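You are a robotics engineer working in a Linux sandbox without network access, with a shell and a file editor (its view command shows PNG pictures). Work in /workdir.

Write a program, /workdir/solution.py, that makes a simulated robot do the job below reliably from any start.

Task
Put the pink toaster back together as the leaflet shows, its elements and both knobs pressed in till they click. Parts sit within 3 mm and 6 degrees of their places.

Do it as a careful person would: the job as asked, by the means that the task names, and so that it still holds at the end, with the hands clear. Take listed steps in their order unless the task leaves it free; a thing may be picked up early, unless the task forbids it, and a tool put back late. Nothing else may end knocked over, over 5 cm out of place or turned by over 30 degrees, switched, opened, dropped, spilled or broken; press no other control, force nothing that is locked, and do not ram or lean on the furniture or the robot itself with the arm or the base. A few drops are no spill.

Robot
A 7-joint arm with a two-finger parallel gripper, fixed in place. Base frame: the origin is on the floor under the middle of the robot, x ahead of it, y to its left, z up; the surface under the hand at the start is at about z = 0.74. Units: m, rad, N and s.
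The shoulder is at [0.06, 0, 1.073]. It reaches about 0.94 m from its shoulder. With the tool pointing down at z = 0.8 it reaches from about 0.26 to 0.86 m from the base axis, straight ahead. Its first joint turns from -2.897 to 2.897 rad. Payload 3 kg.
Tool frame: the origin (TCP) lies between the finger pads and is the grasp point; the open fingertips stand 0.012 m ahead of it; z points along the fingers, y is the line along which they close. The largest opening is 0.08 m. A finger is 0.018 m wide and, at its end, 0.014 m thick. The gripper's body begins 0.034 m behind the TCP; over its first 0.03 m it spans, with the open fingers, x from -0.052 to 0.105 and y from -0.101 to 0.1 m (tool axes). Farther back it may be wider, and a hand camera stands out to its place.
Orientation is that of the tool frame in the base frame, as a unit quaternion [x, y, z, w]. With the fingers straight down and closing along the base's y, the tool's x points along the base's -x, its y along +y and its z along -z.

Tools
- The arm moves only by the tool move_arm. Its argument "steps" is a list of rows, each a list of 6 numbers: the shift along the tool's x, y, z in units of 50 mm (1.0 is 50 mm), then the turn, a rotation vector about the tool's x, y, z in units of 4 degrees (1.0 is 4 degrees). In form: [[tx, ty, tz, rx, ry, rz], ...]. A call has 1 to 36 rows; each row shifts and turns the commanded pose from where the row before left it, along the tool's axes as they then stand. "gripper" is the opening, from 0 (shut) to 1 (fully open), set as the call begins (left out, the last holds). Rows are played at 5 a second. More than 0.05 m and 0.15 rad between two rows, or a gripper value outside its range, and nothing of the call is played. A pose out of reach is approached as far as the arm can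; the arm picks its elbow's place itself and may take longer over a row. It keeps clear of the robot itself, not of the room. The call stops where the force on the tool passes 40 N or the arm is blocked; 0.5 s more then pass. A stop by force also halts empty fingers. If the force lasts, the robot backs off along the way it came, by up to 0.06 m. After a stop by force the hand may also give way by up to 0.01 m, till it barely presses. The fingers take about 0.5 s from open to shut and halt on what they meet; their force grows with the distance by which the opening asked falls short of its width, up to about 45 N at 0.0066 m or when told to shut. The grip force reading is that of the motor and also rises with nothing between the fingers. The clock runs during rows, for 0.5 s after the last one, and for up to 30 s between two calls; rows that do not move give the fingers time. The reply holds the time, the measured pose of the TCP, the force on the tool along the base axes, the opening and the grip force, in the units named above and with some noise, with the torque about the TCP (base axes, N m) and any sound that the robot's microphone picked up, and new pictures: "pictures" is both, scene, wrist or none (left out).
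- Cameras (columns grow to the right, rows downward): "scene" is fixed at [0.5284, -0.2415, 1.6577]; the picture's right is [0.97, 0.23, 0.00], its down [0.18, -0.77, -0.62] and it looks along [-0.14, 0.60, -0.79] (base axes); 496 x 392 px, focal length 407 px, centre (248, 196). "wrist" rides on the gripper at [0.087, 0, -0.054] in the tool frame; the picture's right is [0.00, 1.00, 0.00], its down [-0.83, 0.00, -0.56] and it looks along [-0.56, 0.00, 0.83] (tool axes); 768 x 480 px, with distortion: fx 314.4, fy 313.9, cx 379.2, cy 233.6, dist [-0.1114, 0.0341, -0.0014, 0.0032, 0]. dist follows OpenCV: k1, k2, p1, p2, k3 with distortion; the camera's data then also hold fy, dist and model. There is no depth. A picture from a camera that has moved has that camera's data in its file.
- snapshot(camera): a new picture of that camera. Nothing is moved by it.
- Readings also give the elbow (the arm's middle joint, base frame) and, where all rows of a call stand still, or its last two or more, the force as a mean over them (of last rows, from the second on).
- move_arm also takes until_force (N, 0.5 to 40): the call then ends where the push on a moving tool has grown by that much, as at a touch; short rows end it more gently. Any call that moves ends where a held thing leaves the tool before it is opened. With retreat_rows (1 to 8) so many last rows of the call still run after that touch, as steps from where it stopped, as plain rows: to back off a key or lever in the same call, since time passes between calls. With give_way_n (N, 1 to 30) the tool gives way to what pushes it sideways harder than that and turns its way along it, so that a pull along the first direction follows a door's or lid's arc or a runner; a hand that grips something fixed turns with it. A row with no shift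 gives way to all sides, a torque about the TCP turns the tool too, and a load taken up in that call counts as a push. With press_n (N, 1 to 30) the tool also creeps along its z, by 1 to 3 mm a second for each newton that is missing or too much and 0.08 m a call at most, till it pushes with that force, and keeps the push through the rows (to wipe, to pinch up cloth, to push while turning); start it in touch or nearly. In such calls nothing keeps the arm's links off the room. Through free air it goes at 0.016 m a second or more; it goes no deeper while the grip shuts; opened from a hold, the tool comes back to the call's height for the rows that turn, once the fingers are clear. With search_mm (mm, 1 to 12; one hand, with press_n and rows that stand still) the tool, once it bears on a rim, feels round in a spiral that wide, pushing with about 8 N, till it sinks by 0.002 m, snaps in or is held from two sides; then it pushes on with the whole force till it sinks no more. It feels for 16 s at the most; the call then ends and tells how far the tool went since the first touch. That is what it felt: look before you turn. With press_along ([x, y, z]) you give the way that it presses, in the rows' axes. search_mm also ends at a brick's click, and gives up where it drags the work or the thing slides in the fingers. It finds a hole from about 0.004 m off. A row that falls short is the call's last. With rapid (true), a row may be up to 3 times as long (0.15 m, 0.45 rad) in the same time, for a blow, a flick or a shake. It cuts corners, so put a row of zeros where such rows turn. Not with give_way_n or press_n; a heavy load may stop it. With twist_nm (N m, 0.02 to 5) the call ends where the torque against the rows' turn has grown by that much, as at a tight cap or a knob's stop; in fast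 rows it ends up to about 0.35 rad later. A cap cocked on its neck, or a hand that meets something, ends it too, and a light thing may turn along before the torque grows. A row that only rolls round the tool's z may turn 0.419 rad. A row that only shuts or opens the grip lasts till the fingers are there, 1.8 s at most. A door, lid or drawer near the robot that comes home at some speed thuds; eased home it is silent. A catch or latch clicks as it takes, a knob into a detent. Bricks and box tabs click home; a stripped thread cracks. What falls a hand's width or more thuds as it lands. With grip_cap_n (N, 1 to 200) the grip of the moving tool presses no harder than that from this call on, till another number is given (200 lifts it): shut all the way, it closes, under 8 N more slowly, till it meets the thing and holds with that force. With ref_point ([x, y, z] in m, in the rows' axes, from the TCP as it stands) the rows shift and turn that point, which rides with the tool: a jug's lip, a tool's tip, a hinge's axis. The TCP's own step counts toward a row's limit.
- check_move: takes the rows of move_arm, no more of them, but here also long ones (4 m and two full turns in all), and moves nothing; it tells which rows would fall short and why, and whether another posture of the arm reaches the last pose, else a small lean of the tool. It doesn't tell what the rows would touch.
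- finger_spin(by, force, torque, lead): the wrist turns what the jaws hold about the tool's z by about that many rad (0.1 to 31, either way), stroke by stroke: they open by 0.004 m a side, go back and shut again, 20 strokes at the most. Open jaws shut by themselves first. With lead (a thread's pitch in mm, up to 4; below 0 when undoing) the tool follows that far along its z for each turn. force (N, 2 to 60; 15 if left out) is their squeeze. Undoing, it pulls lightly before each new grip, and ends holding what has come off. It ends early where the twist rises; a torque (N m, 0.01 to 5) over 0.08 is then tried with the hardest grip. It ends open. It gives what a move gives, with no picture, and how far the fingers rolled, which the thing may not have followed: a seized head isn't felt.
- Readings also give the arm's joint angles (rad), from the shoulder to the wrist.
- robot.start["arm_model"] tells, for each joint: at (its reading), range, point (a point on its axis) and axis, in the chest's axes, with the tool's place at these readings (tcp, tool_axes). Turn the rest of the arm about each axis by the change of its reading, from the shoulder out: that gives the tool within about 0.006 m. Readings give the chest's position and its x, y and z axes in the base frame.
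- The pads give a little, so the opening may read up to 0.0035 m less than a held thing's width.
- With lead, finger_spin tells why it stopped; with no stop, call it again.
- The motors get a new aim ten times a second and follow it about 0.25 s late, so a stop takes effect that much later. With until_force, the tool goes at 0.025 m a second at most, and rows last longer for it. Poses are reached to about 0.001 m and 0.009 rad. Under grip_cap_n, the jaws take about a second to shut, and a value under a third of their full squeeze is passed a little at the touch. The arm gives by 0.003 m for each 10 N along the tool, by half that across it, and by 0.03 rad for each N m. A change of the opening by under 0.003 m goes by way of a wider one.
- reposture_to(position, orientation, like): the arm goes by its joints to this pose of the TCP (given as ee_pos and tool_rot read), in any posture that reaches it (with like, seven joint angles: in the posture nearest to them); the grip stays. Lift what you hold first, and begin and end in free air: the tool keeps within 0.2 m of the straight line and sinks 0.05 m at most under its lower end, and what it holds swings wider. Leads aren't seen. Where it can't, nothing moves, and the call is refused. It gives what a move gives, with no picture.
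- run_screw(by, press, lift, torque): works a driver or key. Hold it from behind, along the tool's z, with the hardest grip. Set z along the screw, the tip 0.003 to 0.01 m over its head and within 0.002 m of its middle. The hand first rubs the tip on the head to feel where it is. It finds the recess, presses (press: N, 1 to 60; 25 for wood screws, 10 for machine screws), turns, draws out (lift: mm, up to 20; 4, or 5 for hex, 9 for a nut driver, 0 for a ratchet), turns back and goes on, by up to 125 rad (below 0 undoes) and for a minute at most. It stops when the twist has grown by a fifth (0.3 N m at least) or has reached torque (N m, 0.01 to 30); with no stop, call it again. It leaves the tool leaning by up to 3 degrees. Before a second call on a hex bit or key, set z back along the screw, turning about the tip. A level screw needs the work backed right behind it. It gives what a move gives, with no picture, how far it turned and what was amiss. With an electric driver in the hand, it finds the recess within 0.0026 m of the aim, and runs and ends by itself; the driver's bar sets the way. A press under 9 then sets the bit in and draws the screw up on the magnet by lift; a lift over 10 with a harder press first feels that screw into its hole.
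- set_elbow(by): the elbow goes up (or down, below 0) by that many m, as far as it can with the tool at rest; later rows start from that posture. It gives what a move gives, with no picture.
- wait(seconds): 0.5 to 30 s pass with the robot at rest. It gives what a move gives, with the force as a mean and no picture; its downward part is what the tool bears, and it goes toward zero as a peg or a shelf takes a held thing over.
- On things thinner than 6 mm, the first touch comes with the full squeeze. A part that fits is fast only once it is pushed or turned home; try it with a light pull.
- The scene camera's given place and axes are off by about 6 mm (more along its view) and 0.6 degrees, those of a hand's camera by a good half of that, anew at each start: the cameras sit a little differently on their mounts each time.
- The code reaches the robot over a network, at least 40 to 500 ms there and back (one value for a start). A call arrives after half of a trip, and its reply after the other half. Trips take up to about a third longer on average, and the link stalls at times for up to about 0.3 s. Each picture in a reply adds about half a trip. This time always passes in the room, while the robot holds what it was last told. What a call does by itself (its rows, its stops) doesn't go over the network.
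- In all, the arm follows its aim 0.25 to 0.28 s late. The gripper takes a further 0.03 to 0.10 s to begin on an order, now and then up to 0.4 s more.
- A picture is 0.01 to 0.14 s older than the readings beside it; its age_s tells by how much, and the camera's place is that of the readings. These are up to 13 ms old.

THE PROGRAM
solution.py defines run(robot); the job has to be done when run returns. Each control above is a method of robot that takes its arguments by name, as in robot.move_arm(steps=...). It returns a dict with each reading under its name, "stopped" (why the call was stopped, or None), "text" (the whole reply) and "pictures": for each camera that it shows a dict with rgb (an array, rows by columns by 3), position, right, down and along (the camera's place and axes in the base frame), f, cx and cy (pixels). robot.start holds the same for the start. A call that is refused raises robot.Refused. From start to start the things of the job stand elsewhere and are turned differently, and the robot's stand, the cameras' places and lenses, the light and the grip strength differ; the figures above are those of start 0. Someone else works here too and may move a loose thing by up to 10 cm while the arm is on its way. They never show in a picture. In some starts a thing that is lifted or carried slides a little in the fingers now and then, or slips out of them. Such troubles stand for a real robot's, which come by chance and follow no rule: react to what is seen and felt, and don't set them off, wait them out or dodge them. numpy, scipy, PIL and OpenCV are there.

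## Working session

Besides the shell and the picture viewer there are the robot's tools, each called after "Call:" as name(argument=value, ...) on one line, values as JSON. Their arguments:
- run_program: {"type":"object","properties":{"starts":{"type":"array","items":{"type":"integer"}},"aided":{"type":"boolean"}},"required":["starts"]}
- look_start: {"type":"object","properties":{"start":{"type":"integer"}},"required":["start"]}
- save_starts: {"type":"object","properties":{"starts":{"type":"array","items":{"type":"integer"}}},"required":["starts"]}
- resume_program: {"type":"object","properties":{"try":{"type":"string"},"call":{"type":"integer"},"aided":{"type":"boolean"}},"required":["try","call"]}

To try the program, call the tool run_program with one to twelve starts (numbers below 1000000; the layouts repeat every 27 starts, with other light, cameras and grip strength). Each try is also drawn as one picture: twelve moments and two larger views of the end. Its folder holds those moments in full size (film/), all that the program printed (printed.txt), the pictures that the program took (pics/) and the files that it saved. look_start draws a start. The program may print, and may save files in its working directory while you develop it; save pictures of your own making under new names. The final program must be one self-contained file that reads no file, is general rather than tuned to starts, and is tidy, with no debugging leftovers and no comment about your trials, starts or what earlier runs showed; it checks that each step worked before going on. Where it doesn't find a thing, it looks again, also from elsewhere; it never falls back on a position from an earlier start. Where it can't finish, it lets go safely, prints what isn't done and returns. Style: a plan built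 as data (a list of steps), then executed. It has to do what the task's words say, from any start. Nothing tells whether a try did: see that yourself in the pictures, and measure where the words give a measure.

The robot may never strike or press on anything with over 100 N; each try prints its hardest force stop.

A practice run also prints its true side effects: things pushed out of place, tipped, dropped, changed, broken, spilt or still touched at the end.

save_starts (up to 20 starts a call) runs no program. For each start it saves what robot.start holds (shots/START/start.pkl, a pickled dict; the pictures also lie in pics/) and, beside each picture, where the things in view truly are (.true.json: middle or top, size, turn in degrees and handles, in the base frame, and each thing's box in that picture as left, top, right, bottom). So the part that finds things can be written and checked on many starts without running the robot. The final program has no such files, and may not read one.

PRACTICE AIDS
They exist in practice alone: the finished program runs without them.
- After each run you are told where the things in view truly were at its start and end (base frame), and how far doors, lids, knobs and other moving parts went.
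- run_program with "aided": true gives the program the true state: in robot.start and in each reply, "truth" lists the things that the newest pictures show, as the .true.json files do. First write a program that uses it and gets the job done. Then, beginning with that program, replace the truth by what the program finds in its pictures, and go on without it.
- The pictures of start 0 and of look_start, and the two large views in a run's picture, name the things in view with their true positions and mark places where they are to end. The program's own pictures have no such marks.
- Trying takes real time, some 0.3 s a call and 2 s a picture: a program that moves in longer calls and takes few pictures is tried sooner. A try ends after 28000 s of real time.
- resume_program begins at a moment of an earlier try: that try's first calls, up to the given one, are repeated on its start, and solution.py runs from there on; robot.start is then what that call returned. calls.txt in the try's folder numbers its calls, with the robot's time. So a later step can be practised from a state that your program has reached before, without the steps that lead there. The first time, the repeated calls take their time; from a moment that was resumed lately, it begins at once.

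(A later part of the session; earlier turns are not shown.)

Call:
run_program(starts=[379,381,380,387,388,389,402,385], aided=true)

```text
start 379: the program ran to its end; ended at 1545 s after 834 calls; force stops 0; side effects: toaster carriage on the floor; toaster shell was dropped, not set down; toaster guard1 was dropped, not set down; toaster guard0 was dropped, not set down; toaster carriage was dropped, not set down; picture: runs/020_start379/film.png
truly, at the start (base frame, m): copper spring middle [0.193, 0.846, 0.747], turned -47.0 degrees; copper spring middle [0.134, 0.513, 0.767], turned 160.0 degrees; bread carriage middle [0.429, 0.243, 0.773], turned -45.0 degrees; wire guard middle [0.548, 0.322, 0.79], turned 45.0 degrees; wire guard middle [0.669, 0.194, 0.753], turned -68.0 degrees; pink toaster shell middle [0.098, 0.798, 0.817], turned -45.0 degrees; crumb tray middle [-0.016, 0.716, 0.762], turned 45.0 degrees; heating element middle [0.44, 0.43, 0.801], turned 45.0 degrees; heating element middle [0.47, 0.399, 0.801], turned 45.0 degrees; heating element middle [0.501, 0.369, 0.801], turned 45.0 degrees; red lever knob middle [0.168, 0.459, 0.762], turned 179.0 degrees; cream dial middle [0.294, 0.731, 0.749], turned 36.0 degrees
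truly, at the end (base frame, m): copper spring middle [0.193, 0.846, 0.747], turned -47.0 degrees; copper spring middle [0.4, 0.516, 0.805], turned -68.0 degrees; wire guard middle [0.253, 0.505, 0.789], turned 73.0 degrees; wire guard middle [0.267, 0.357, 0.79], turned 165.0 degrees; pink toaster shell middle [0.098, 0.794, 0.817], turned -46.0 degrees; crumb tray middle [-0.016, 0.716, 0.762], turned 45.0 degrees; heating element middle [0.438, 0.432, 0.801], turned 45.0 degrees; heating element middle [0.443, 0.427, 0.812], turned 45.0 degrees; heating element middle [0.499, 0.371, 0.801], turned 45.0 degrees; red lever knob middle [0.168, 0.458, 0.762], turned 174.0 degrees; cream dial middle [0.082, 0.543, 0.761], turned 126.0 degrees; toaster base middle [0.309, 0.568, 0.81], turned -45.0 degrees; toaster parts board middle [0.274, 0.521, 0.754], turned -45.0 degrees
truly, parts that move: pink mailer front wall turns from 90 (shut) to 0 (open) degrees: -0.5 at the start, -0.5 to -0.5 on the way, -0.5 at the end; top dresser drawer slides from 0 (shut) to 475 (open) mm: 0 at the start, 0 to 0 on the way, 0 at the end; second dresser drawer slides from 0 (shut) to 475 (open) mm: 0 at the start, 0 to 0 on the way, 0 at the end
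back spring: the spring slipped out of the fingers
front spring: the shell is in the way and cannot be moved
front spring: the shell is in the way and cannot be moved
front spring: the shell is in the way and cannot be moved
front spring: the shell is in the way and cannot be moved
carriage: the carriage slipped out of the fingers
back guard: the dial slipped out of the fingers
back guard: the guard slipped out of the fingers
front guard: the guard slipped out of the fingers
front guard: the guard does not go in
front guard: the guard does not go in
front guard: the guard does not go in
front guard: the guard does not go in
middle element: there is no way to take the element
middle element: the element slipped out of the fingers
shell: the shell slipped out of the fingers
shell: the shell does not go in
shell: the shell does not go in
EXC

start 381: the program ran to its end; ended at 1540 s after 703 calls; force stops 0; side effects: toaster carriage on the floor; picture: runs/020_start381/film.png
truly, at the start (base frame, m): copper spring middle [0.781, 0.442, 0.755], turned 118.0 degrees; copper spring middle [0.507, 0.397, 0.767], turned 63.0 degrees; bread carriage middle [0.525, -0.032, 0.773], turned -90.0 degrees; wire guard middle [0.665, -0.06, 0.79], turned 0.0 degrees; wire guard middle [0.665, -0.13, 0.79], turned 0.0 degrees; pink toaster shell middle [0.683, 0.595, 0.817], turned -90.0 degrees; crumb tray middle [0.545, 0.617, 0.762], turned 0.0 degrees; heating element middle [0.665, 0.093, 0.801], turned 0.0 degrees; heating element middle [0.665, 0.05, 0.801], turned 0.0 degrees; heating element middle [0.665, 0.007, 0.801], turned 0.0 degrees; red lever knob middle [0.474, 0.463, 0.762], turned -12.0 degrees; cream dial middle [0.501, 0.271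, 0.761], turned -119.0 degrees; toaster parts board middle [0.612, 0.275, 0.754], turned -90.0 degrees; toaster base middle [0.67, 0.283, 0.81], turned -90.0 degrees
truly, at the end (base frame, m): copper spring middle [0.822, 0.416, 0.747], turned -61.0 degrees; wire guard middle [0.692, 0.144, 0.815], turned -90.0 degrees; wire guard middle [0.698, 0.268, 0.82], turned 90.0 degrees; pink toaster shell middle [0.859, 0.65, 0.807], turned 19.0 degrees; crumb tray middle [0.545, 0.617, 0.762], turned 0.0 degrees; heating element middle [0.665, 0.084, 0.801], turned 0.0 degrees; heating element middle [0.665, 0.053, 0.801], turned 0.0 degrees; heating element middle [0.721, 0.043, 0.807], turned -7.0 degrees; red lever knob middle [0.474, 0.463, 0.762], turned -12.0 degrees; cream dial middle [0.501, 0.271, 0.761], turned -119.0 degrees
truly, parts that move: pink mailer left front ear turns from 90 (shut) to 0 (open) degrees: -0.1 at the start, -0.1 to -0.1 on the way, -0.1 at the end; pink mailer right front ear turns from 90 (shut) to 0 (open) degrees: 0.3 at the start, 0.3 to 0.3 on the way, 0.3 at the end; pink mailer front wall turns from 90 (shut) to 0 (open) degrees: -0.5 at the start, -0.5 to -0.5 on the way, -0.5 at the end
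back spring: the spring slipped out of the fingers
back spring: the spring slipped out of the fingers
back spring: there is no way to take the spring
back spring: there is no way to take the spring
back spring: there is no way to take the spring
back spring: there is no way to take the spring
front spring: the shell slipped out of the fingers
front spring: the spring slipped out of the fingers
front spring: there is no way to take the spring
front spring: there is no way to take the spring
front spring: there is no way to take the spring
front spring: there is no way to take the spring
carriage: the carriage slipped out of the fingers
back guard: the guard slipped out of the fingers
back guard: there is no way to take the guard
front guard: there is no way to take the guard
front guard: there is no way to take the guard
front guard: there is no way to take the guard
front guard: there is no way to take the guard
middle element: the element slipped out of the fingers
shell: the shell slipped out of the fingers
The toaster is together.

start 380: the program ran to its end; ended at 1754 s after 993 calls; force stops 0; side effects: toaster shell on the floor; toaster shell was dropped, not set down; toaster carriage was dropped, not set down; picture: runs/020_start380/film.png
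truly, at the start (base frame, m): copper spring middle [0.614, 0.391, 0.767], turned 87.0 degrees; copper spring middle [0.445, 0.263, 0.767], turned 38.0 degrees; bread carriage middle [0.475, -0.082, 0.773], turned -90.0 degrees; wire guard middle [0.615, -0.11, 0.79], turned 0.0 degrees; wire guard middle [0.615, -0.18, 0.79], turned 0.0 degrees; pink toaster shell middle [0.633, 0.545, 0.817], turned -90.0 degrees; crumb tray middle [0.495, 0.567, 0.762], turned 0.0 degrees; heating element middle [0.615, 0.043, 0.801], turned 0.0 degrees; heating element middle [0.615, 0.0, 0.801], turned 0.0 degrees; heating element middle [0.615, -0.043, 0.801], turned 0.0 degrees; red lever knob middle [0.429, 0.358, 0.762], turned -172.0 degrees; cream dial middle [0.499, 0.082, 0.761], turned 74.0 degrees; toaster leaflet middle [0.815, -0.085, 0.873], turned -90.0 degrees
truly, at the end (base frame, m): copper spring middle [0.606, 0.131, 0.805], turned 142.0 degrees; bread carriage middle [0.627, 0.17, 0.832], turned -90.0 degrees; wire guard middle [0.575, 0.071, 0.872], turned 45.0 degrees; wire guard middle [0.648, 0.218, 0.82], turned 90.0 degrees; pink toaster shell middle [0.34, 0.699, 0.058], turned 14.0 degrees; crumb tray middle [0.495, 0.567, 0.762], turned 0.0 degrees; heating element middle [0.615, 0.046, 0.801], turned 0.0 degrees; heating element middle [0.615, 0.003, 0.801], turned 0.0 degrees; heating element middle [0.615, -0.04, 0.801], turned 0.0 degrees; red lever knob middle [0.429, 0.358, 0.762], turned -172.0 degrees; cream dial middle [0.499, 0.082, 0.761], turned 73.0 degrees; cooling rack middle [0.6, -0.65, 0.923], turned 90.0 degrees
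truly, parts that move: top dresser drawer slides from 0 (shut) to 475 (open) mm: 0 at the start, 0 to 0 on the way, 0 at the end
back spring: the spring slipped out of the fingers
front spring: the shell slipped out of the fingers
front spring: the shell is not where it was
front spring: the spring slipped out of the fingers
carriage: the carriage slipped out of the fingers
back guard: the guard slipped out of the fingers
front guard: the guard is not where it was
front guard: no guard is to be seen
EXC

start 387: the program ran to its end; ended at 1894 s after 1024 calls; force stops 0; side effects: toaster guard0 is still touched; picture: runs/020_start387/film.png
truly, at the start (base frame, m): copper spring middle [0.283, 0.478, 0.767], turned -43.0 degrees; copper spring middle [0.302, 0.455, 0.767], turned -150.0 degrees; bread carriage middle [0.5, 0.313, 0.773], turned -45.0 degrees; wire guard middle [0.619, 0.392, 0.79], turned 45.0 degrees; wire guard middle [0.682, 0.24, 0.778], turned -139.0 degrees; pink toaster shell middle [0.168, 0.868, 0.817], turned -45.0 degrees; crumb tray middle [0.055, 0.786, 0.762], turned 45.0 degrees; heating element middle [0.511, 0.5, 0.801], turned 45.0 degrees; heating element middle [0.541, 0.47, 0.801], turned 45.0 degrees; heating element middle [0.572, 0.44, 0.801], turned 45.0 degrees; red lever knob middle [0.206, 0.538, 0.762], turned 60.0 degrees; cream dial middle [0.196, 0.691, 0.761], turned -45.0 degrees; toaster parts board middle [0.344, 0.592, 0.754], turned -45.0 degrees; toaster base middle [0.38, 0.638, 0.81], turned -45.0 degrees
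truly, at the end (base frame, m): copper spring middle [0.476, 0.591, 0.805], turned 132.0 degrees; copper spring middle [0.475, 0.592, 0.835], turned -158.0 degrees; bread carriage middle [0.418, 0.388, 0.761], turned -37.0 degrees; wire guard middle [0.411, 0.645, 0.828], turned 134.0 degrees; wire guard middle [0.682, 0.24, 0.778], turned -139.0 degrees; pink toaster shell middle [0.168, 0.868, 0.817], turned -45.0 degrees; crumb tray middle [0.055, 0.786, 0.762], turned 45.0 degrees; heating element middle [0.509, 0.503, 0.801], turned 45.0 degrees; heating element middle [0.539, 0.472, 0.801], turned 45.0 degrees; heating element middle [0.57, 0.442, 0.801], turned 45.0 degrees; red lever knob middle [0.206, 0.538, 0.762], turned 60.0 degrees; cream dial middle [0.196, 0.691, 0.761], turned -45.0 degrees; toaster base middle [0.383, 0.64, 0.81], turned -44.0 degrees; toaster parts board middle [0.344, 0.592, 0.754], turned -45.0 degrees; toaster leaflet middle [0.742, 0.551, 0.873], turned -45.0 degrees; pink mailer front wall middle [0.362, 0.526, 0.522], turned to -0.3 degrees (shut 90.0, open 0.0)
truly, parts that move: pink mailer front wall turns from 90 (shut) to 0 (open) degrees: -0.3 at the start, -0.3 to -0.3 on the way, -0.3 at the end; top dresser drawer slides from 0 (shut) to 475 (open) mm: 0 at the start, 0 to 0 on the way, 0 at the end; pink mailer right front ear turns from 90 (shut) to 0 (open) degrees: -0.2 at the start, -0.2 to -0.2 on the way, -0.2 at the end
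back spring: the spring slipped out of the fingers
back spring: the spring is not where it was
back spring: the spring does not go in
front spring: no spring is to be seen
front spring: no spring is to be seen
front spring: no spring is to be seen
front spring: no spring is to be seen
carriage: the carriage slipped out of the fingers
back guard: the guard slipped out of the fingers
EXC

start 388: the program ran to its end; ended at 1524 s after 846 calls; force stops 3, the hardest at 43 N; side effects: none; picture: runs/020_start388/film.png
truly, at the start (base frame, m): copper spring middle [0.146, 0.569, 0.767], turned -47.0 degrees; copper spring middle [0.152, 0.511, 0.767], turned -61.0 degrees; bread carriage middle [0.465, 0.207, 0.773], turned -45.0 degrees; wire guard middle [0.675, 0.169, 0.778], turned -120.0 degrees; wire guard middle [0.633, 0.237, 0.79], turned 45.0 degrees; pink toaster shell middle [0.133, 0.762, 0.817], turned -45.0 degrees; crumb tray middle [0.02, 0.68, 0.762], turned 45.0 degrees; heating element middle [0.475, 0.394, 0.801], turned 45.0 degrees; heating element middle [0.506, 0.364, 0.801], turned 45.0 degrees; heating element middle [0.536, 0.333, 0.801], turned 45.0 degrees; red lever knob middle [0.239, 0.362, 0.762], turned 147.0 degrees; cream dial middle [0.139, 0.459, 0.761], turned -161.0 degrees
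truly, at the end (base frame, m): bread carriage middle [0.394, 0.493, 0.832], turned -45.0 degrees; wire guard middle [0.41, 0.366, 0.798], turned -136.0 degrees; wire guard middle [0.375, 0.542, 0.82], turned 135.0 degrees; pink toaster shell middle [0.367, 0.521, 0.847], turned -45.0 degrees; crumb tray middle [0.02, 0.68, 0.762], turned 45.0 degrees; heating element middle [0.481, 0.388, 0.801], turned 45.0 degrees; heating element middle [0.504, 0.366, 0.801], turned 45.0 degrees; heating element middle [0.534, 0.336, 0.801], turned 45.0 degrees; red lever knob middle [0.239, 0.362, 0.762], turned 147.0 degrees; cream dial middle [0.139, 0.459, 0.761], turned -161.0 degrees; toaster base middle [0.345, 0.532, 0.81], turned -45.0 degrees; toaster parts board middle [0.309, 0.486, 0.754], turned -45.0 degrees; toaster leaflet middle [0.707, 0.445, 0.873], turned -45.0 degrees
truly, parts that move: pink mailer left front ear turns from 90 (shut) to 0 (open) degrees: -0 at the start, -0 to -0 on the way, -0 at the end; top dresser drawer slides from 0 (shut) to 475 (open) mm: 0 at the start, 0 to 0 on the way, 0 at the end
back spring: the spring slipped out of the fingers
front spring: there is no way to take the spring
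front spring: there is no way to take the spring
front spring: the spring slipped out of the fingers
front spring: the spring slipped out of the fingers
front spring: the spring slipped out of the fingers
carriage: the carriage slipped out of the fingers
back guard: the guard slipped out of the fingers
front guard: the guard slipped out of the fingers
middle element: there is no way to take the element
middle element: the arm stopped: stopped in row 4: the force on the tool passed its limit at 40 N (the readings are from after the stop); the commanded pose is now the measured one
middle element: the arm stopped: stopped in row 4: the force on the tool passed its limit at 43 N (the readings are from after the stop); the commanded pose is now the measured one
middle element: the arm stopped: stopped in row 3: the force on the tool passed its limit at 40 N (the readings are from after the stop); the commanded pose is now the measured one
middle element: the element has been moved
middle element: the fingers met something beside the element
middle element: the fingers met something beside the element
middle element: the fingers met something beside the element
middle element: the fingers met something beside the element
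shell: the shell slipped out of the fingers
shell: the shell slipped out of the fingers
The toaster is together.

start 389: the program ran to its end; ended at 1364 s after 648 calls; force stops 0; side effects: none; picture: runs/020_start389/film.png
truly, at the start (base frame, m): copper spring middle [0.221, 0.406, 0.767], turned 96.0 degrees; copper spring middle [0.062, 0.571, 0.767], turned 47.0 degrees; bread carriage middle [0.429, 0.242, 0.773], turned -45.0 degrees; wire guard middle [0.629, 0.219, 0.778], turned 36.0 degrees; wire guard middle [0.598, 0.272, 0.79], turned 45.0 degrees; pink toaster shell middle [0.098, 0.798, 0.817], turned -45.0 degrees; crumb tray middle [-0.015, 0.716, 0.762], turned 45.0 degrees; heating element middle [0.44, 0.43, 0.801], turned 45.0 degrees; heating element middle [0.47, 0.399, 0.801], turned 45.0 degrees; heating element middle [0.501, 0.369, 0.801], turned 45.0 degrees; red lever knob middle [0.13, 0.498, 0.762], turned -71.0 degrees; cream dial middle [0.253, 0.363, 0.761], turned -42.0 degrees; toaster parts board middle [0.274, 0.521, 0.754], turned -45.0 degrees; toaster base middle [0.309, 0.567, 0.81], turned -45.0 degrees
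truly, at the end (base frame, m): copper spring middle [0.4, 0.517, 0.805], turned 81.0 degrees; copper spring middle [0.371, 0.486, 0.805], turned 66.0 degrees; bread carriage middle [0.359, 0.528, 0.832], turned -45.0 degrees; wire guard middle [0.323, 0.519, 0.853], turned 131.0 degrees; wire guard middle [0.34, 0.577, 0.82], turned 135.0 degrees; pink toaster shell middle [0.101, 0.8, 0.817], turned -48.0 degrees; crumb tray middle [-0.015, 0.716, 0.762], turned 45.0 degrees; heating element middle [0.438, 0.432, 0.801], turned 45.0 degrees; heating element middle [0.334, 0.534, 0.853], turned 130.0 degrees; heating element middle [0.499, 0.371, 0.801], turned 45.0 degrees; red lever knob middle [0.13, 0.498, 0.762], turned -71.0 degrees; cream dial middle [0.253, 0.363, 0.761], turned -42.0 degrees; toaster base middle [0.31, 0.567, 0.81], turned -45.0 degrees
truly, parts that move: top dresser drawer slides from 0 (shut) to 475 (open) mm: 0 at the start, 0 to 0 on the way, 0 at the end
back spring: the spring slipped out of the fingers
front spring: the spring slipped out of the fingers
carriage: the carriage slipped out of the fingers
back guard: the guard slipped out of the fingers
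front guard: the guard slipped out of the fingers
front guard: there is no way to take the guard
front guard: there is no way to take the guard
front guard: there is no way to take the guard
front guard: there is no way to take the guard
middle element: there is no way to take the element
middle element: the element slipped out of the fingers
shell: the arm stopped: the pose is out of reach
shell: the arm stopped: the pose is out of reach
shell: the shell slipped out of the fingers
The toaster is together.

start 402: the program ran to its end; ended at 1555 s after 836 calls; force stops 0; side effects: toaster element2 on the floor; toaster element2 does not stay where it was left; picture: runs/020_start402/film.png
truly, at the start (base frame, m): copper spring middle [0.63, 0.491, 0.755], turned 90.0 degrees; copper spring middle [0.334, 0.28, 0.767], turned -104.0 degrees; bread carriage middle [0.375, -0.032, 0.773], turned -90.0 degrees; wire guard middle [0.524, -0.209, 0.778], turned 159.0 degrees; wire guard middle [0.515, -0.13, 0.79], turned 0.0 degrees; pink toaster shell middle [0.533, 0.595, 0.817], turned -90.0 degrees; crumb tray middle [0.395, 0.617, 0.762], turned 0.0 degrees; heating element middle [0.515, 0.093, 0.801], turned 0.0 degrees; heating element middle [0.515, 0.05, 0.801], turned 0.0 degrees; heating element middle [0.515, 0.007, 0.801], turned 0.0 degrees; red lever knob middle [0.397, 0.429, 0.762], turned -121.0 degrees; cream dial middle [0.382, 0.142, 0.761], turned 121.0 degrees; toaster leaflet middle [0.715, -0.035, 0.873], turned -90.0 degrees; toaster parts board middle [0.462, 0.275, 0.754], turned -90.0 degrees; toaster base middle [0.52, 0.283, 0.81], turned -90.0 degrees
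truly, at the end (base frame, m): bread carriage middle [0.527, 0.22, 0.832], turned -90.0 degrees; wire guard middle [0.548, 0.268, 0.82], turned -90.0 degrees; wire guard middle [0.582, 0.115, 0.828], turned 38.0 degrees; pink toaster shell middle [0.527, 0.26, 0.847], turned -90.0 degrees; crumb tray middle [0.395, 0.617, 0.762], turned 0.0 degrees; heating element middle [0.515, 0.084, 0.801], turned 0.0 degrees; heating element middle [0.515, 0.053, 0.801], turned 0.0 degrees; red lever knob middle [0.397, 0.429, 0.762], turned -121.0 degrees; cream dial middle [0.382, 0.142, 0.761], turned 121.0 degrees; toaster base middle [0.52, 0.282, 0.81], turned -90.0 degrees; toaster parts board middle [0.462, 0.275, 0.754], turned -90.0 degrees; toaster leaflet middle [0.715, -0.035, 0.873], turned -90.0 degrees
truly, parts that move: top dresser drawer slides from 0 (shut) to 475 (open) mm: 0 at the start, 0 to 0 on the way, 0 at the end
back spring: the spring slipped out of the fingers
front spring: the spring slipped out of the fingers
carriage: the carriage slipped out of the fingers
back guard: the guard slipped out of the fingers
back guard: the fingers did not close on the guard
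back guard: the fingers did not close on the guard
back guard: the guard is not where it was
front guard: there is no way to take the guard
front guard: there is no way to take the guard
front guard: there is no way to take the guard
front guard: there is no way to take the guard
middle element: there is no way to take the element
middle element: the element slipped out of the fingers
shell: the shell slipped out of the fingers
The toaster is together.

start 385: the program ran to its end; ended at 1793 s after 1181 calls; force stops 3, the hardest at 40 N; side effects: toaster shell on the floor; toaster dial on the floor; picture: runs/020_start385/film.png
truly, at the start (base frame, m): copper spring middle [0.199, 0.619, 0.767], turned -112.0 degrees; copper spring middle [0.079, 0.554, 0.767], turned 133.0 degrees; bread carriage middle [0.429, 0.172, 0.773], turned -45.0 degrees; wire guard middle [0.666, 0.134, 0.778], turned -140.0 degrees; wire guard middle [0.598, 0.201, 0.79], turned 45.0 degrees; pink toaster shell middle [0.098, 0.727, 0.817], turned -45.0 degrees; crumb tray middle [-0.015, 0.645, 0.762], turned 45.0 degrees; heating element middle [0.44, 0.359, 0.801], turned 45.0 degrees; heating element middle [0.47, 0.329, 0.801], turned 45.0 degrees; heating element middle [0.501, 0.298, 0.801], turned 45.0 degrees; red lever knob middle [0.378, 0.579, 0.75], turned 6.0 degrees; cream dial middle [0.149, 0.395, 0.761], turned -10.0 degrees
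truly, at the end (base frame, m): copper spring middle [0.37, 0.416, 0.805], turned -175.0 degrees; bread carriage middle [0.32, 0.265, 0.756], turned -61.0 degrees; wire guard middle [0.43, 0.419, 0.831], turned -16.0 degrees; wire guard middle [0.34, 0.506, 0.82], turned 135.0 degrees; pink toaster shell middle [-0.079, 0.59, 0.065], turned -68.0 degrees; crumb tray middle [-0.015, 0.645, 0.762], turned 45.0 degrees; heating element middle [0.45, 0.35, 0.804], turned 45.0 degrees; heating element middle [0.469, 0.331, 0.801], turned 45.0 degrees; heating element middle [0.499, 0.3, 0.801], turned 45.0 degrees; red lever knob middle [0.083, 0.471, 0.762], turned 96.0 degrees; toaster base middle [0.309, 0.497, 0.81], turned -45.0 degrees; toaster parts board middle [0.274, 0.45, 0.754], turned -45.0 degrees
truly, parts that move: pink mailer front wall turns from 90 (shut) to 0 (open) degrees: -0.1 at the start, -0.1 to -0.1 on the way, -0.1 at the end; top dresser drawer slides from 0 (shut) to 475 (open) mm: 0 at the start, 0 to 0 on the way, 0 at the end
back spring: the spring slipped out of the fingers
front spring: the spring slipped out of the fingers
carriage: the carriage slipped out of the fingers
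back guard: the knob slipped out of the fingers
back guard: the guard slipped out of the fingers
front guard: the guard slipped out of the fingers
middle element: the element is not where it was
middle element: the fingers met something beside the element
middle element: the fingers met something beside the element
middle element: the fingers met something beside the element
middle element: the fingers met something beside the element
shell: the shell slipped out of the fingers
shell: the shell does not go in
shell: the arm stopped: the pose is out of reach
shell: the arm stopped: stopped in row 6: the force on the tool passed its limit at 40 N (the readings are from after the stop); the commanded pose is now the measured one
shell: the arm stopped: stopped in row 6: the force on the tool passed its limit at 40 N (the readings are from after the stop); the commanded pose is now the measured one
shell: the arm stopped: stopped in row 8: the force on the tool passed its limit at 40 N (the readings are from after the stop); the commanded pose is now the measured one
shell: no shell is to be seen
EXC
```

```bash
cd /workdir; for d in runs/020_*; do echo "# $d"; grep -e FORCED -e FALLEN -e RESULT -e END $d/log.txt | sed -e "s/FORCED ('[a-z ]*', '\([a-z]*\)')/F \1/" -e "s/RESULT [a-z ]*/R /" -e "s/\.0*\([] ]\)/\1/g" -e "s/'//g" -e 's/FALLEN [a-z]* pics/  /' -e 's/\]\[[-0-9. ]*\]$/]/' | tr '\n' '|' | sed 's/|F /\nF /g' | cut -c1-260; echo; done
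```

```text
# runs/020_start379
F spring 6 12 [-7.8 -85.7 140.8]|   20 8 [-185 93 -270 15] 3s TRUE [[14 -202 8] y27 t90] GOT [0.40 [13 -203 7] t90, 0.40 [13 -203 7] t90]|R True|R False
F carriage 6 13 [261.6 -95.2 138.1]|   53 10 [162 453 -252 5] 18s TRUE [[225 -401 -681] y81 t37, [219 -380 -696] y83 t29] GOT [0.18 [178 -10 44] t4, 0.16 [342 -47 10] t13]|R False
F dial 20 22 [-142 -185.1 63.5]|   69 15 [-242 -25 -285 198] 4s TRUE [[-142 -185 10] y171 t0] GOT [0.49 [-142 -186 10] t0, 0.23 [-146 -189 5] t90]
F guard 15 19 [42.2 16.2 140.1]|   88 10 [-58 444 -112 116] 97s TRUE [[7 -75 43] y123 t102] GOT [0.21 [391 -10 16] t109, 0.20 [366 -11 8] t91]|R False
F guard 14 22 [229.9 -171.7 192.3]|   102 11 [130 605 -271 48] 154s TRUE [[7 -75 43] y123 t102, [146 -133 14] y7 t90] GOT [0.53 [145 -133 14] t90, 0.53 [146 -133 14] t90]|R False
F element 5 20 [220.6 -11.6 139.9]|   147 9 [121 338 -112 88] 10s TRUE [[195 -12 61] y90 t15] GOT []|R False
F shell 3 15 [-310.7 3.8 111 ]|   160 8 [-411 -210 -96 106] 24s TRUE [[-309 4 66] y0 t0] GOT [0.62 [-310 3 65] t1, 0.59 [-310 2 65] t1]|END cpu 497 wall 3302 MB 453|

# runs/020_start380
F spring 4 12 [-11.8 -154.4 137.5]|   37 6 [-130 89 -282 -55] 2s TRUE [[-12 -155 15] y124 t0] GOT [0.61 [-12 -155 15] t0, 0.41 [-12 -155 3] t0]|R True
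F shell 4 18 [-278.3 0.1 139.5]|   54 8 [-380 -179 -100 102] 28s TRUE [[-280 1 65] y-0 t0] GOT [0.64 [-279 -0 65] t1, 0.56 [-279 1 66] t0]
F spring 4 12 [-118.7 -13.9 143.2]|   107 12 [-257 -19 -114 88] 2s TRUE [[-176 -26 7] y115 t90] GOT [0.55 [-175 -26 7] t90, 0.55 [-175 -26 7] t90]|R True
F carriage 3 13 [356.4 -152.3 141 ]|   128 5 [253 456 -252 -52] 33s TRUE [[318 -152 21] y-1 t0] GOT [0.67 [319 -153 21] t0, 0.67 [319 -153 21] t0]|R True
F guard 9 21 [225.3 -0.5 138.8]|   142 7 [125 444 -112 99] 98s TRUE [[224 0 136] y122 t0] GOT [0.35 [244 -20 41] t17, 0.34 [225 0 67] t0]|R True|END cpu 585 wall 3302 MB 734|

# runs/020_start381
F spring 3 14 [-112.7 -171 109.1]|   42 6 [-214 -13 -271 -70] 1s TRUE [[-113 -102 7] y-180 t90] GOT [0.42 [-112 -103 7] t90, 0.42 [-112 -103 7] t90]|   57 15 [-187 204 -237 121] 6s TRUE [[171 67 7] y19 t90] GOT [0.37 [171 67 7] t90, 0.37 [171 67 7] t90]|R Fals
F shell 13 17 [-353.2 38.7 140.1]|   86 9 [-453 -212 -95 139] 22s TRUE [[-353 37 65] y-60 t0] GOT [0.31 [-346 25 91] t19, 0.24 [-359 46 87] t17]
F spring 6 14 [-95 72.3 137.3]|   101 12 [-258 5 -27 204] 2s TRUE [[-133 146 -5] y29 t90] GOT [0.49 [-132 144 -5] t90, 0.49 [-132 144 -5] t90]|R False|   125 9 [141 454 -251 14] 47s TRUE [[381 -141 -748] y-96 t173] GOT [0.19 [396 -27 29] t7, 0.19 [393 -25 45] 
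F guard 11 21 [176.4 0.3 140.3]|   138 6 [76 443 -112 100] 85s TRUE [[139 16 63] y0 t90] GOT [0.37 [213 -19 48] t5, 0.37 [215 -17 63] t6]|R True|R False
F element 6 20 [240.1 -8.5 139.2]|   167 6 [140 380 -112 92] 11s TRUE [[240 45 55] y83 t29] GOT []|R False
F shell 10 16 [-117.5 8.6 140.2]|   177 11 [-451 -18 -91 135] 27s TRUE [[-367 183 55] y109 t180] GOT [0.25 [-366 137 62] t2, 0.19 [-269 12 82] t19]|R False|END cpu 627 wall 2815 MB 773|

# runs/020_start385
F spring 9 14 [1.6 12.4 140.4]|   24 14 [-263 101 -99 112] 6s TRUE [[1 12 54] y-48 t0] GOT [0.38 [1 13 53] t0, 0.38 [1 12 45] t0]|R True
F spring 7 15 [-79.7 -87.3 138.4]|   47 6 [-302 20 -230 13] 9s TRUE [[-80 -88 16] y-178 t0] GOT [0.57 [-80 -87 15] t0, 0.42 [-80 -87 3] t0]|R True
F carriage 7 13 [228.8 -74.6 140.3]|   62 14 [128 454 -252 25] 25s TRUE [[173 -164 5] y-16 t173] GOT [0.38 [171 -163 11] t5, 0.27 [170 -165 21] t12]|R False
F knob 18 22 [-140.1 -185.1 139.3]|   84 14 [-241 92 -285 200] 4s TRUE [[-140 -186 11] y141 t0] GOT [0.56 [-141 -185 10] t0, 0.20 [-141 -185 -2] t0]
F guard 3 18 [414.1 -11.4 139.3]|   102 6 [314 514 -112 89] 96s TRUE [[415 -12 39] y90 t0] GOT [0.48 [414 -12 38] t0, 0.47 [416 -11 38] t2]|R True
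F guard 15 21 [122.3 -16.5 139.5]|   117 14 [23 609 -117 90] 153s TRUE [[147 10 119] y-9 t47] GOT [0.35 [212 -25 35] t7, 0.29 [216 -18 63] t16]|R False|R False
F shell 11 14 [-13 2 144.9]|   188 17 [-412 87 -97 106] 37s TRUE [[-26 7 103] y-4 t4] GOT [0.61 [-26 7 102] t4, 0.61 [-26 7 102] t4]|END cpu 513 wall 3304 MB 715|

# runs/020_start387
F spring 9 12 [93.3 -13.4 137.1]|   18 10 [-55 193 -289 87] 11s TRUE [[93 -13 53] y-12 t0] GOT [0.53 [93 -13 53] t0, 0.44 [92 -14 45] t0]|R True|R False
F carriage 6 13 [257.8 -94.2 141.2]|   255 13 [158 454 -252 6] 19s TRUE [[204 -157 9] y8 t171] GOT [0.39 [204 -158 15] t9, 0.31 [203 -159 18] t5]|R False
F guard 19 21 [15.7 20.3 118.4]|   274 12 [-84 443 -112 120] 82s TRUE [[18 16 76] y178 t0] GOT [0.58 [19 16 76] t0, 0.58 [19 16 76] t0]|END cpu 358 wall 3355 MB 609|

# runs/020_start388
F spring 8 14 [-8.7 -68.6 139.4]|   23 9 [-221 91 -258 31] 8s TRUE [[-28 -100 7] y46 t90] GOT [0.41 [-27 -100 7] t90, 0.41 [-27 -100 7] t90]|R True|   45 7 [-138 62 -190 11] 1s TRUE [[-30 -102 7] y47 t90] GOT [0.39 [-29 -101 7] t90, 0.38 [-29 -101 7] t90]
F spring 11 22 [-84.9 -105.4 149.7]|   56 7 [-185 59 -205 9] 2s TRUE [[-103 -113 7] y176 t90] GOT [0.43 [-103 -112 7] t90, 0.43 [-103 -112 7] t90]|   67 6 [-206 -4 -232 -28] 2s TRUE [[-102 -112 7] y176 t90] GOT [0.35 [-102 -112 7] t90, 0.35 [-102 -112 7] t90]|
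F carriage 2 13 [354.6 -153.4 102.7]|   86 6 [254 455 -253 -51] 23s TRUE [[316 -154 21] y0 t0] GOT [0.63 [318 -154 21] t0, 0.63 [318 -154 21] t0]|R True
F guard 6 19 [345.8 -8 138.2]|   101 9 [245 514 -112 93] 182s TRUE [[345 -8 44] y105 t0] GOT [0.51 [346 -8 44] t0, 0.51 [346 -8 44] t0]|R True
F guard 10 19 [254.7 -21.4 140.3]|   119 10 [155 591 -130 79] 98s TRUE [[207 -65 112] y-35 t90] GOT [0.28 [386 75 38] t13, 0.24 [284 -3 60] t6]|R False|R False|   165 11 [-352 -151 -77 123] 27s TRUE [[-252 22 65] y1 t0] GOT [0.59 [-296 30 76] t16, 0.55 [-253 2
F shell 2 13 [-250.4 24.9 78.7]|   180 9 [-352 -151 -77 125] 29s TRUE [[-252 24 65] y1 t0] GOT [0.63 [-252 25 65] t0, 0.63 [-252 25 65] t1]|R True|END cpu 516 wall 3083 MB 509|

# runs/020_start389
F spring 10 12 [102.4 22 137 ]|   23 9 [-48 202 -284 121] 6s TRUE [[101 21 54] y125 t0] GOT [0.51 [101 22 53] t0, 0.42 [101 22 45] t0]|R True
F spring 7 13 [-38.3 -102.7 139 ]|   38 9 [-277 62 -278 -3] 4s TRUE [[-38 -103 16] y71 t0] GOT [0.58 [-38 -103 15] t0, 0.40 [-38 -102 3] t0]|R True
F carriage 2 13 [353.3 -154.2 103.7]|   56 6 [253 454 -254 -52] 25s TRUE [[316 -154 22] y-0 t0] GOT [0.64 [316 -155 21] t0, 0.64 [316 -155 21] t0]|R True
F guard 16 18 [15.1 17.2 118.6]|   71 17 [-84 514 -112 117] 198s TRUE [[15 18 77] y180 t0] GOT [0.54 [16 18 76] t0, 0.54 [16 18 76] t0]|R True
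F guard 16 21 [81.8 -21 140.3]|   97 15 [-18 573 -128 79] 92s TRUE [[58 -28 118] y175 t18] GOT [0.31 [16 31 53] t88]|R False
F element 15 20 [59.1 -0.9 139.6]|   128 11 [-41 338 -112 99] 13s TRUE [[39 -13 101] y176 t35] GOT []|R False|   146 19 [-418 -118 -89 116] 24s TRUE [[-311 10 66] y-3 t0] GOT [0 [-295 9 88] t20]|R False|END cpu 521 wall 3191 MB 548|

# runs/020_start402
F spring 9 11 [102.2 21.2 140.6]|   23 11 [-96 202 -293 120] 17s TRUE [[101 20 53] y-31 t0] GOT [0.58 [102 20 53] t0, 0.52 [102 20 45] t0]|R True
F spring 11 15 [32.3 5.4 141.2]|   40 15 [-308 132 -94 203] 6s TRUE [[32 5 53] y-179 t0] GOT [0.53 [33 6 53] t0, 0.49 [33 6 45] t0]|R True
F carriage 4 13 [322.7 -133 140.3]|   64 7 [223 454 -252 -32] 27s TRUE [[286 -132 19] y0 t3] GOT [0.71 [287 -132 19] t3, 0.71 [287 -132 19] t3]|R True
F guard 11 18 [146.4 6.4 139.9]|   80 10 [47 514 -112 106] 102s TRUE [[168 51 76] y135 t66] GOT [0.45 [218 -12 77] t2, 0.43 [218 -21 64] t2]|R True|R False
F element 5 19 [241 -10.2 140.5]|   193 7 [141 380 -112 90] 11s TRUE [[25 -416 -723] y86 t116] GOT []|R False
F shell 7 15 [-198 3.9 142.9]|   204 10 [-410 -98 -96 106] 31s TRUE [[-206 7 83] y1 t10] GOT [0.70 [-205 7 83] t10, 0.70 [-205 7 83] t10]|R True|END cpu 632 wall 3136 MB 735|
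```

```bash
cd /workdir && sed -n '/FALLEN shell/,/!! front spring: the shell is not/p' runs/020_start380/log.txt | grep -v -e 'PIC' -e 'travel<view' | cut -c1-200 | head -40; echo; grep -e PLAN -e '!!' runs/020_start379/log.txt | sed -n 3,30p | cut -c1-150
```

```text
FALLEN shell pics 54 8 [-380. -179. -100. 102.] 28s TRUE ['[-280. 1. 65.] y-0 t0'] GOT ['0.64 [-279. -0. 65.] t1', '0.56 [-279. 1. 66.] t0']
228 t456 travel<_drop_travel [-135.5 -15.3 157.4] h180 l-9 e[2.1 -2.7 0.7] F[0 0 0] w79.7 q[0.8 0.6 -0.3 1.7 0. 1. -1. ] b57
231 t459 travel<_drop_travel [-130.4 -59.6 147.4] h120 l6 e[-0.5 1.2 0.7] F[0 0 0] w79.7 q[1. 0.4 -0.4 2. 0.3 0.6 -0.1] b35
FIT inspect 0.59 spring [-157 -13 15] y0 t0 true+[-0.2 0.4 0. ] y177 t0 d [0.1 -0.5 0. ]
INSPECT True spring [-157 -13 15] y0 t0 true+[-0.2 0.4 0. ] y177 t0
PLAN spring seat 1 None
PLAN spring park 5 None
PLAN spring park 60 None
PLAN spring seat 1 ['knob'] None
PLAN spring park 5 ['knob'] None
PLAN spring park 60 ['knob'] None
PLAN spring seat 1 ['tray'] None
PLAN spring park 5 ['tray'] None
PLAN spring park 60 ['tray'] None
PLAN spring seat 1 ['shell'] g0 [-157 -13 28] h180 l0 -> [102 -21 92] h135 l0
236 t476 travel<_drop_travel [-227.5 -86. 268.1] h120 l6 e[1.3 1.8 0.3] F[0 0 0] w79.7 q[1.1 0.4 -0.4 1.8 0.1 0.9 0.2] b53
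239 t480 travel<_drop_travel [-179.4 0.2 270.1] h180 l6 e[-1.5 0.8 2.3] F[0 0 0] w79.7 q[0.8 0.5 -0.2 1.5 0.2 1.1 -1.1] b61
FIT inspect 0.69 shell [-279 0 65] y0 t1 true+[-1. 1. -0.5] y-0 t0 d [0.5 0.4 0.1]
INSPECT True shell [-279 0 65] y0 t1 true+[-1. 1. -0.5] y-0 t0
PLAN shell park 60 g6 [-269 1 128] h180 l19 -> [70 -185 127] h180 l20
243 t485 travel<_drop_travel [-270.9 -1.4 173.6] h180 l19 e[-1.5 -2. 1. ] F[0 0 0] w26.7 q[0.8 0.7 -0.1 1.5 0.5 0.8 -1.2] b43
SHOWS True 0.70 shell [-279 0 65] y0 t1 true+[-1. 1. -0.5] y-0 t0 d [-0.8 1.4 -0.1]
245 t486 take<park [-270.9 -1.4 173.6] h180 l19 F[0 0 0] w26.7
246 t488 settle<take [-269.7 1.9 151.2] h180 l19 e[-0.3 1.3 -0.4] F[-1 1 0] w26.7
247 t489 settle<take [-269.1 1.2 151.4] h180 l19 e[0.2 1.2 -0.1] F[1 -1 0] w26.7
248 t490 settle<take [-269. 1. 150.1] h180 l19 e[0.5 1.1 -1.4] F[0 1 -1] w26.7
249 t491 settle<take [-269.8 0.4 151.2] h180 l19 e[-0.2 0.4 0.1] F[1 0 -1] w26.7
250 t492 creep<take [-268.7 0.4 128. ] h180 l19 e[1. 0.3 0.9] F[0 1 0] w26.7
251 t494 grip<take [-268.6 0.2 128.1] h180 l19 F[1 0 0] w15.9
252 t495 take<park [-270.4 0.4 146.5] h180 l19 e[-1.2 0.2 -1.1] F[0 0 -4] w15.9
253 t500 travel<_drop_travel [70.6 -186.5 152.7] h180 l20 e[-0.2 -1.5 0.2] F[0 1 -4] w15.9 q[0.7 -0.1 -0.4 2.7 0.6 0.5 -1.8] b23
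254 t501 creep<set_down [69.8 -186.3 145.6] h180 l20 e[-1. -1.3 12.1] F[0 0 -4] w15.9 stopped in row 4: TOUCH
255 t502 creep<set_down [69.8 -186. 145.3] h180 l20 e[-1. -1. 11.8] F[1 0 -3] w15.9 stopped in row 2: TOUCH
256 t503 creep<set_down [70. -185.2 144.6] h180 l20 e[0.2 0.8 9.3] F[-1 0 -1] w15.9 stopped in row 4: TOUCH
257 t505 creep<set_down [69.7 -185. 144.2] h180 l20 e[-0.1 1. 8.9] F[-1 -3 1] w15.9 stopped in row 4: TOUCH
258 t506 let_go<set_down [69.8 -185. 144.1] h180 l20 e[0.1 -0. -0.1] F[-1 0 0] w15.9
259 t507 grip<let_go [69.7 -185.1 143.8] h180 l20 F[0 -1 0] w25.1
260 t509 let_go<set_down [71.2 -184.1 184.4] h180 l20 e[1.5 0.9 0.3] F[-1 0 0] w25.0 ['thud']
SHOWS False 0.23 shell [59 -185 82] y-0 t0 true+[-104.2 -131.5 -708.7] y99 t82 d [-2.2 -0.7 -0.1]
263 t512 travel<_drop_travel [55.3 -184.7 309.9] h180 l-24 e[1.3 0.7 0.2] F[0 0 0] w79.6 q[0.5 -0.2 0. 2.3 -0.3 1.3 -0.9] b73

!! back spring: the spring slipped out of the fingers
PLAN spring seat 1 g6 [11 -198 18] h118 l-45 -> [91 21 84] h0 l45
PLAN spring seat 1 g6 [11 -198 18] h119 l-45 -> [91 21 84] h0 l45
PLAN spring seat 1 None
PLAN spring park 5 None
PLAN spring park 60 None
PLAN spring seat 1 ['dial'] None
PLAN spring park 5 ['dial'] None
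PLAN spring park 60 ['dial'] None
PLAN spring seat 1 ['tray'] None
PLAN spring park 5 ['tray'] None
PLAN spring park 60 ['tray'] None
PLAN spring seat 1 ['shell'] None
PLAN spring park 5 ['shell'] None
PLAN spring park 60 ['shell'] g10 [-278 108 5] h268 l-34 -> [-240 45 17] h240 l-34
!! front spring: the shell is in the way and cannot be moved
PLAN spring seat 1 None
PLAN spring park 5 None
PLAN spring park 60 None
PLAN spring seat 1 ['dial'] None
PLAN spring park 5 ['dial'] None
PLAN spring park 60 ['dial'] None
PLAN spring seat 1 ['tray'] None
PLAN spring park 5 ['tray'] None
PLAN spring park 60 ['tray'] None
PLAN spring seat 1 ['shell'] None
PLAN spring park 5 ['shell'] None
PLAN spring park 60 ['shell'] g10 [-278 108 5] h268 l-34 -> [-240 45 17] h240 l-34
```

```bash
cd /workdir && sed -n '/FALLEN spring/,/== STEP front/p' runs/020_start387/log.txt | grep -v -e 'PIC.* \(inspect\|cover\)' -e 'travel<view' -e FIT -e settle | cut -c1-170 | head -70; grep -m1 SURVEY runs/020_start387/log.txt | grep -o 'spring.*'
```

```text
FALLEN spring pics 18 10 [-55. 193. -289. 87.] 11s TRUE ['[93. -13. 53.] y-12 t0'] GOT ['0.53 [93. -13. 53.] t0', '0.44 [92. -14. 45.] t0']
PLAN spring seat 1 g4 [90 -14 66] h196 l-30 -> [104 22 92] h15 l-30
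101 t213 travel<_drop_travel [71.8 -27.7 137.4] h210 l-24 e[1.6 -1.1 0.5] F[0 0 0] w79.9 q[1.4 0.6 -0.4 1.8 -0.3 0.7 -1.5] b40
104 t218 travel<_drop_travel [93. 6.3 140.1] h270 l6 e[-0.3 0.8 1. ] F[0 0 0] w79.9 q[0.9 0.7 0.1 1.4 -0. 1.1 -2.9] b62
INSPECT True spring [93 -13 53] y1 t0 true+[-0.6 -0.1 -0.3] y-12 t0
PLAN spring seat 1 g4 [90 -14 66] h196 l-30 -> [104 22 92] h15 l-30
108 t226 travel<_drop_travel [89.8 -14.2 110. ] h196 l-30 e[-0.6 -0.2 -1. ] F[0 0 0] w31.7 q[1.4 0.7 -0.4 1.7 -0.3 0.8 -1.3] b47
109 PIC 30 verify
SHOWS True 0.58 spring [93 -13 53] y1 t0 true+[-0.6 -0.1 -0.3] y-12 t0 d [-0.5 -0. -0.1]
110 t228 take<insert [89.8 -14.2 110.1] h196 l-30 F[0 0 0] w31.7
113 t233 creep<take [91.9 -13.9 66.1] h196 l-30 e[1.4 0.3 0.2] F[0 0 -1] w31.7
114 t235 grip<take [93.8 -16.1 66.9] h196 l-30 F[2 -7 2] w13.7
115 t237 take<insert [92. -15. 86.6] h196 l-30 e[1. -0.9 0.6] F[2 -1 0] w13.7
116 t244 travel<_drop_travel [101.2 21. 162.1] h15 l-30 e[-0.5 -0. 0.2] F[0 0 -1] w13.7 q[1.2 0.8 -0.5 1.3 0.9 1.3 1. ] b65
117 set_elbow t246 [1.2 0.8 -0.5 1.3 0.9 1.3 1. ] > [1.1 0.8 -0.3 1.3 0.8 1.3 1. ] dp [-0.2 0. 0. ]
118 PIC 31 _ch HELD spring [101 21 148] y15 t0 true+[-2.5 0.5 -2. ] y174 t0
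121 t250 creep<advance [102.1 21.5 150.1] h15 l-30 e[0.1 0.4 0.2] F[0 -1 0] w13.7
124 t255 creep<advance [101.2 21.2 144.1] h15 l-30 e[-0.2 0.3 4.5] F[1 -1 1] w13.7 stopped in row 8: TOUCH
125 t257 creep<advance [101.2 21. 144.1] h15 l-30 e[-0.2 0.2 4.5] F[0 0 0] w13.7 stopped in row 4: TOUCH
126 t268 feel_for_opening<slide_in [99.2 25.3 66.4] h15 l-33 F[0 0 5] w13.7 stopped in row 10: it sank and bears again, or is held from two sides [[0.0015, 0.0046, -0.077
128 t279 creep<advance [100.2 25.3 141. ] h15 l-33 e[1. 0. 1.1] F[0 0 -1] w13.7
129 t282 creep<advance [99.3 25.2 91.2] h15 l-33 e[-0.2 -0.1 1.1] F[-2 1 1] w13.7
130 t284 let_go<insert [99.3 25.2 91.1] h15 l-33 e[0. 0. -0.1] F[-3 0 0] w13.7
131 t285 grip<let_go [100. 25.3 91.7] h15 l-33 F[0 0 0] w22.7
132 t287 let_go<insert [99.5 25.1 131.5] h15 l-32 e[0. -0.1 0.2] F[0 0 0] w22.7
133 PIC 32 is_seated
SHOWS False 0.13 spring [102 21 53] y15 t0 true+[-0.5 5.3 -0.3] y177 t0 d [-0.5 0.9 -0. ]
136 t297 travel<_drop_travel [103.3 18.4 142. ] h270 l-9 e[1.7 1.6 1.2] F[0 0 0] w80.0 q[0.8 0.6 0.2 1.7 -0.2 0.7 -2.8] b40
137 PIC 33 is_seated
139 t302 travel<_drop_travel [49.6 -9.1 116.5] h210 l-49 e[-0.2 -0.2 -1. ] F[0 0 -1] w80.0 q[1.5 0.8 -0.4 1.6 -0.8 0.9 -1.1] b37
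140 PIC 34 is_seated
SHOWS False 0.23 spring [102 21 53] y15 t0 true+[-0.5 5.3 -0.3] y177 t0 d [0.5 0.3 0. ]
PLAN spring seat 1 g4 [99 22 66] h165 l-30 -> [104 22 92] h15 l-30
144 t308 travel<_drop_travel [103.1 18.3 143.5] h270 l-9 e[1.5 1.6 2.7] F[0 0 0] w80.0 q[0.8 0.6 0.2 1.7 -0.2 0.7 -2.8] b39
147 t312 travel<_drop_travel [49.8 -11.7 116.6] h210 l-49 e[-0.1 -2.8 -0.9] F[0 0 -1] w80.0 q[1.5 0.8 -0.4 1.7 -0.8 0.9 -1.1] b36
INSPECT False spring [102 21 53] y15 t0 true+[-0.5 5.3 -0.3] y177 t0
150 t316 travel<_drop_travel [171.4 -44.6 196.5] h240 l-24 e[-1.5 1.3 2.2] F[0 0 0] w80.0 q[1. 0.3 -0.2 2.1 -0.5 0.4 -2.1] b22
153 t323 travel<_drop_travel [177.1 -81.3 189.2] h90 l-9 e[0.4 -0.5 -0.6] F[0 0 0] w80.0 q[1.2 0.4 -0.4 1.8 0.2 1.1 -0. ] b61
156 t327 travel<_drop_travel [13.9 25.7 169.5] h90 l6 e[0.1 -0.3 -3.2] F[-1 0 0] w80.0 q[1.3 0.7 -0.3 1.4 0.2 0.9 0.2] b51
159 t336 travel<_drop_travel [13.9 106.6 197.8] h270 l-24 e[0.2 0.8 -0. ] F[0 0 0] w80.0 q[0.9 0.8 0.2 1.3 -0.4 0.7 -2.6] b36
162 t339 travel<_drop_travel [184.5 16.2 177.2] h270 l6 e[-0.9 0.6 0.1] F[0 0 0] w80.0 q[0.6 0.7 0.3 1.4 -0.2 1.2 -3. ] b66
SURVEY shell [-311 5 66] | element [277 -12 49] | element [234 -12 49] | element [191 -12 50] | guard [344 -12 38] | guard [495 -75 25] | carriage [316 -152 21] | tray [-
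165 t345 travel<_drop_travel [178.7 -96.4 194.8] h210 l-24 e[1.6 -1.1 0.5] F[0 0 0] w80.0 q[0.9 0.2 0. 2.1 -0.6 0.7 -1.5] b33
168 t350 travel<_drop_travel [171.4 -176.9 190.4] h120 l-9 e[-0.7 0.5 0.6] F[0 0 0] w80.0 q[0.9 0.1 -0. 2.2 -0.1 0.9 -0.3] b53
171 t355 travel<_drop_travel [489.2 -6.4 188. ] h150 l-9 e[0.3 2.2 -1.8] F[0 0 0] w80.0 q[0.6 0.7 -0.2 1.4 -0.1 1.1 -1.4] b64
174 t361 travel<_drop_travel [520.5 24.9 194.6] h240 l-24 e[-0. -0.2 0.3] F[0 0 0] w80.0 q[0.3 0.6 0.1 1.6 -0.3 0.5 -2.8] b28
177 t366 travel<_drop_travel [8.4 123.4 193.8] h270 l-24 e[0.9 -0.5 -0.5] F[0 0 0] w80.0 q[0.9 0.9 0.3 1.2 -0.5 0.7 -2.6] b39
180 t370 travel<_drop_travel [-172.7 -149.7 194.4] h270 l-24 e[-2.7 0.1 0.1] F[0 0 0] w80.0 q[1.3 0.4 0.2 2. -0.7 0.5 -2. ] b24
183 t376 travel<_drop_travel [-106. -144.7 172.7] h180 l6 e[-0.5 -0. -0. ] F[0 0 0] w80.0 q[1.2 0.4 0.2 1.9 0. 0.8 -1.1] b44
186 t380 travel<_drop_travel [-388.9 -244.6 170.5] h120 l6 e[0.7 -1.3 -2.2] F[0 0 0] w80.0 q[1.7 0.8 -0. 1.4 -0. 0.9 0.5] b54
189 t385 travel<_drop_travel [-291.4 -199.6 198.6] h180 l21 e[-0.4 -1.4 -1. ] F[0 0 0] w80.0 q[1.2 0.5 0.4 1.8 0.1 0.6 -0.9] b35
192 t389 travel<_drop_travel [-101.5 6.9 174.1] h120 l6 e[1.2 3.1 1.4] F[0 0 0] w80.0 q[1.3 0.8 -0.1 1.3 0.1 1. -0.1] b55
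195 t393 travel<_drop_travel [191.1 -27.4 189.8] h90 l-9 e[-1.4 -0.8 0. ] F[0 0 0] w80.0 q[1. 0.6 -0.2 1.6 0.1 1.2 -0. ] b66
198 t401 travel<_drop_travel [199. 9.7 195.3] h270 l-24 e[0.3 1.1 1. ] F[0 0 0] w80.0 q[0.6 0.5 0.3 1.9 -0.3 0.4 -2.9] b19
201 t406 travel<_drop_travel [547.8 -174.7 196.2] h180 l-24 e[-1.9 1.6 1.9] F[0 0 0] w80.0 q[0.6 0.3 -0.3 2.1 -0.5 0.6 -1.7] b30
204 t412 travel<_drop_travel [528.1 -248.9 172.9] h60 l6 e[1.4 1.7 0.2] F[0 0 0] w80.0 q[0.6 0.1 -0.4 2.4 0.1 0.6 -0.2] b32
207 t419 travel<_drop_travel [530.2 -174.4 193.5] h0 l-9 e[-0.3 -0. -0.1] F[0 0 0] w80.0 q[0.7 0.4 -0.5 1.9 0.4 1. 0.8] b54
211 t430 travel<_drop_travel [351.5 20.8 194.9] h240 l-9 e[1.5 1. 1.3] F[0 0 0] w80.0 q[0.5 0.6 0.2 1.6 -0.2 0.8 -2.7] b46
214 t438 travel<_drop_travel [106.7 -32.8 176.7] h30 l6 e[0.9 0.1 -0.4] F[0 0 0] w80.0 q[1.3 0.5 -0.4 1.8 0.1 0.9 1.2] b49
217 t443 travel<_drop_travel [-152.3 -208.9 195.4] h60 l-9 e[1.6 -3.6 1.8] F[0 0 0] w80.0 q[1.5 0.4 -0.1 1.9 0.2 1. 1. ] b54
220 t451 travel<_drop_travel [-211. 26.8 175.4] h240 l-49 e[-0.7 -0.4 -1.5] F[0 0 0] w80.0 q[1.5 1. -0.1 1. -0.9 1. -1.4] b39
223 t456 travel<_drop_travel [-284.9 -179.3 202.8] h180 l21 e[-1.8 0.6 -1.1] F[0 0 0] w80.0 q[1.2 0.6 0.4 1.7 0.1 0.7 -0.9] b37
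SURVEY shell [-311 5 66] | element [277 -12 49] | element [234 -12 49] | element [191 -12 50] | guard [344 -12 38] | guard [495 -75 25] | carriage [316 -152 21] | tray [-
!! back spring: the spring is not where it was
225 t461 recover<complete [-283.9 -179. 251.2] h180 l21 e[1.1 0.4 -1.6] F[-1 0 0] w80.0
227 t466 travel<_drop_travel [46.7 -191.5 97.1] h180 l-24 e[-2.2 0.9 -1.7] F[0 0 0] w80.0 q[1.1 0.4 0.1 2.2 -0.6 0.9 -0.7] b45
230 t470 travel<_drop_travel [92. -201.2 100.3] h150 l6 e[0.2 0.5 -0.6] F[0 0 0] w80.0 q[0.8 0.2 0.2 2.4 0. 0.4 -0.8] b22
INSPECT True spring [76 -192 15] y-0 t0 true+[-0.7 0.1 -0.3] y-105 t0
PLAN spring seat 1 g0 [76 -192 28] h150 l0 -> [102 21 92] h135 l0
234 t475 travel<_drop_travel [78. -193.2 73.5] h150 l-0 e[2.4 -1. 0.5] F[0 0 0] w31.7 q[0.9 0.3 0.1 2.3 -0.1 0.4 -0.7] b26
spring [46 -189 15] | spring [76 -192 15]
```

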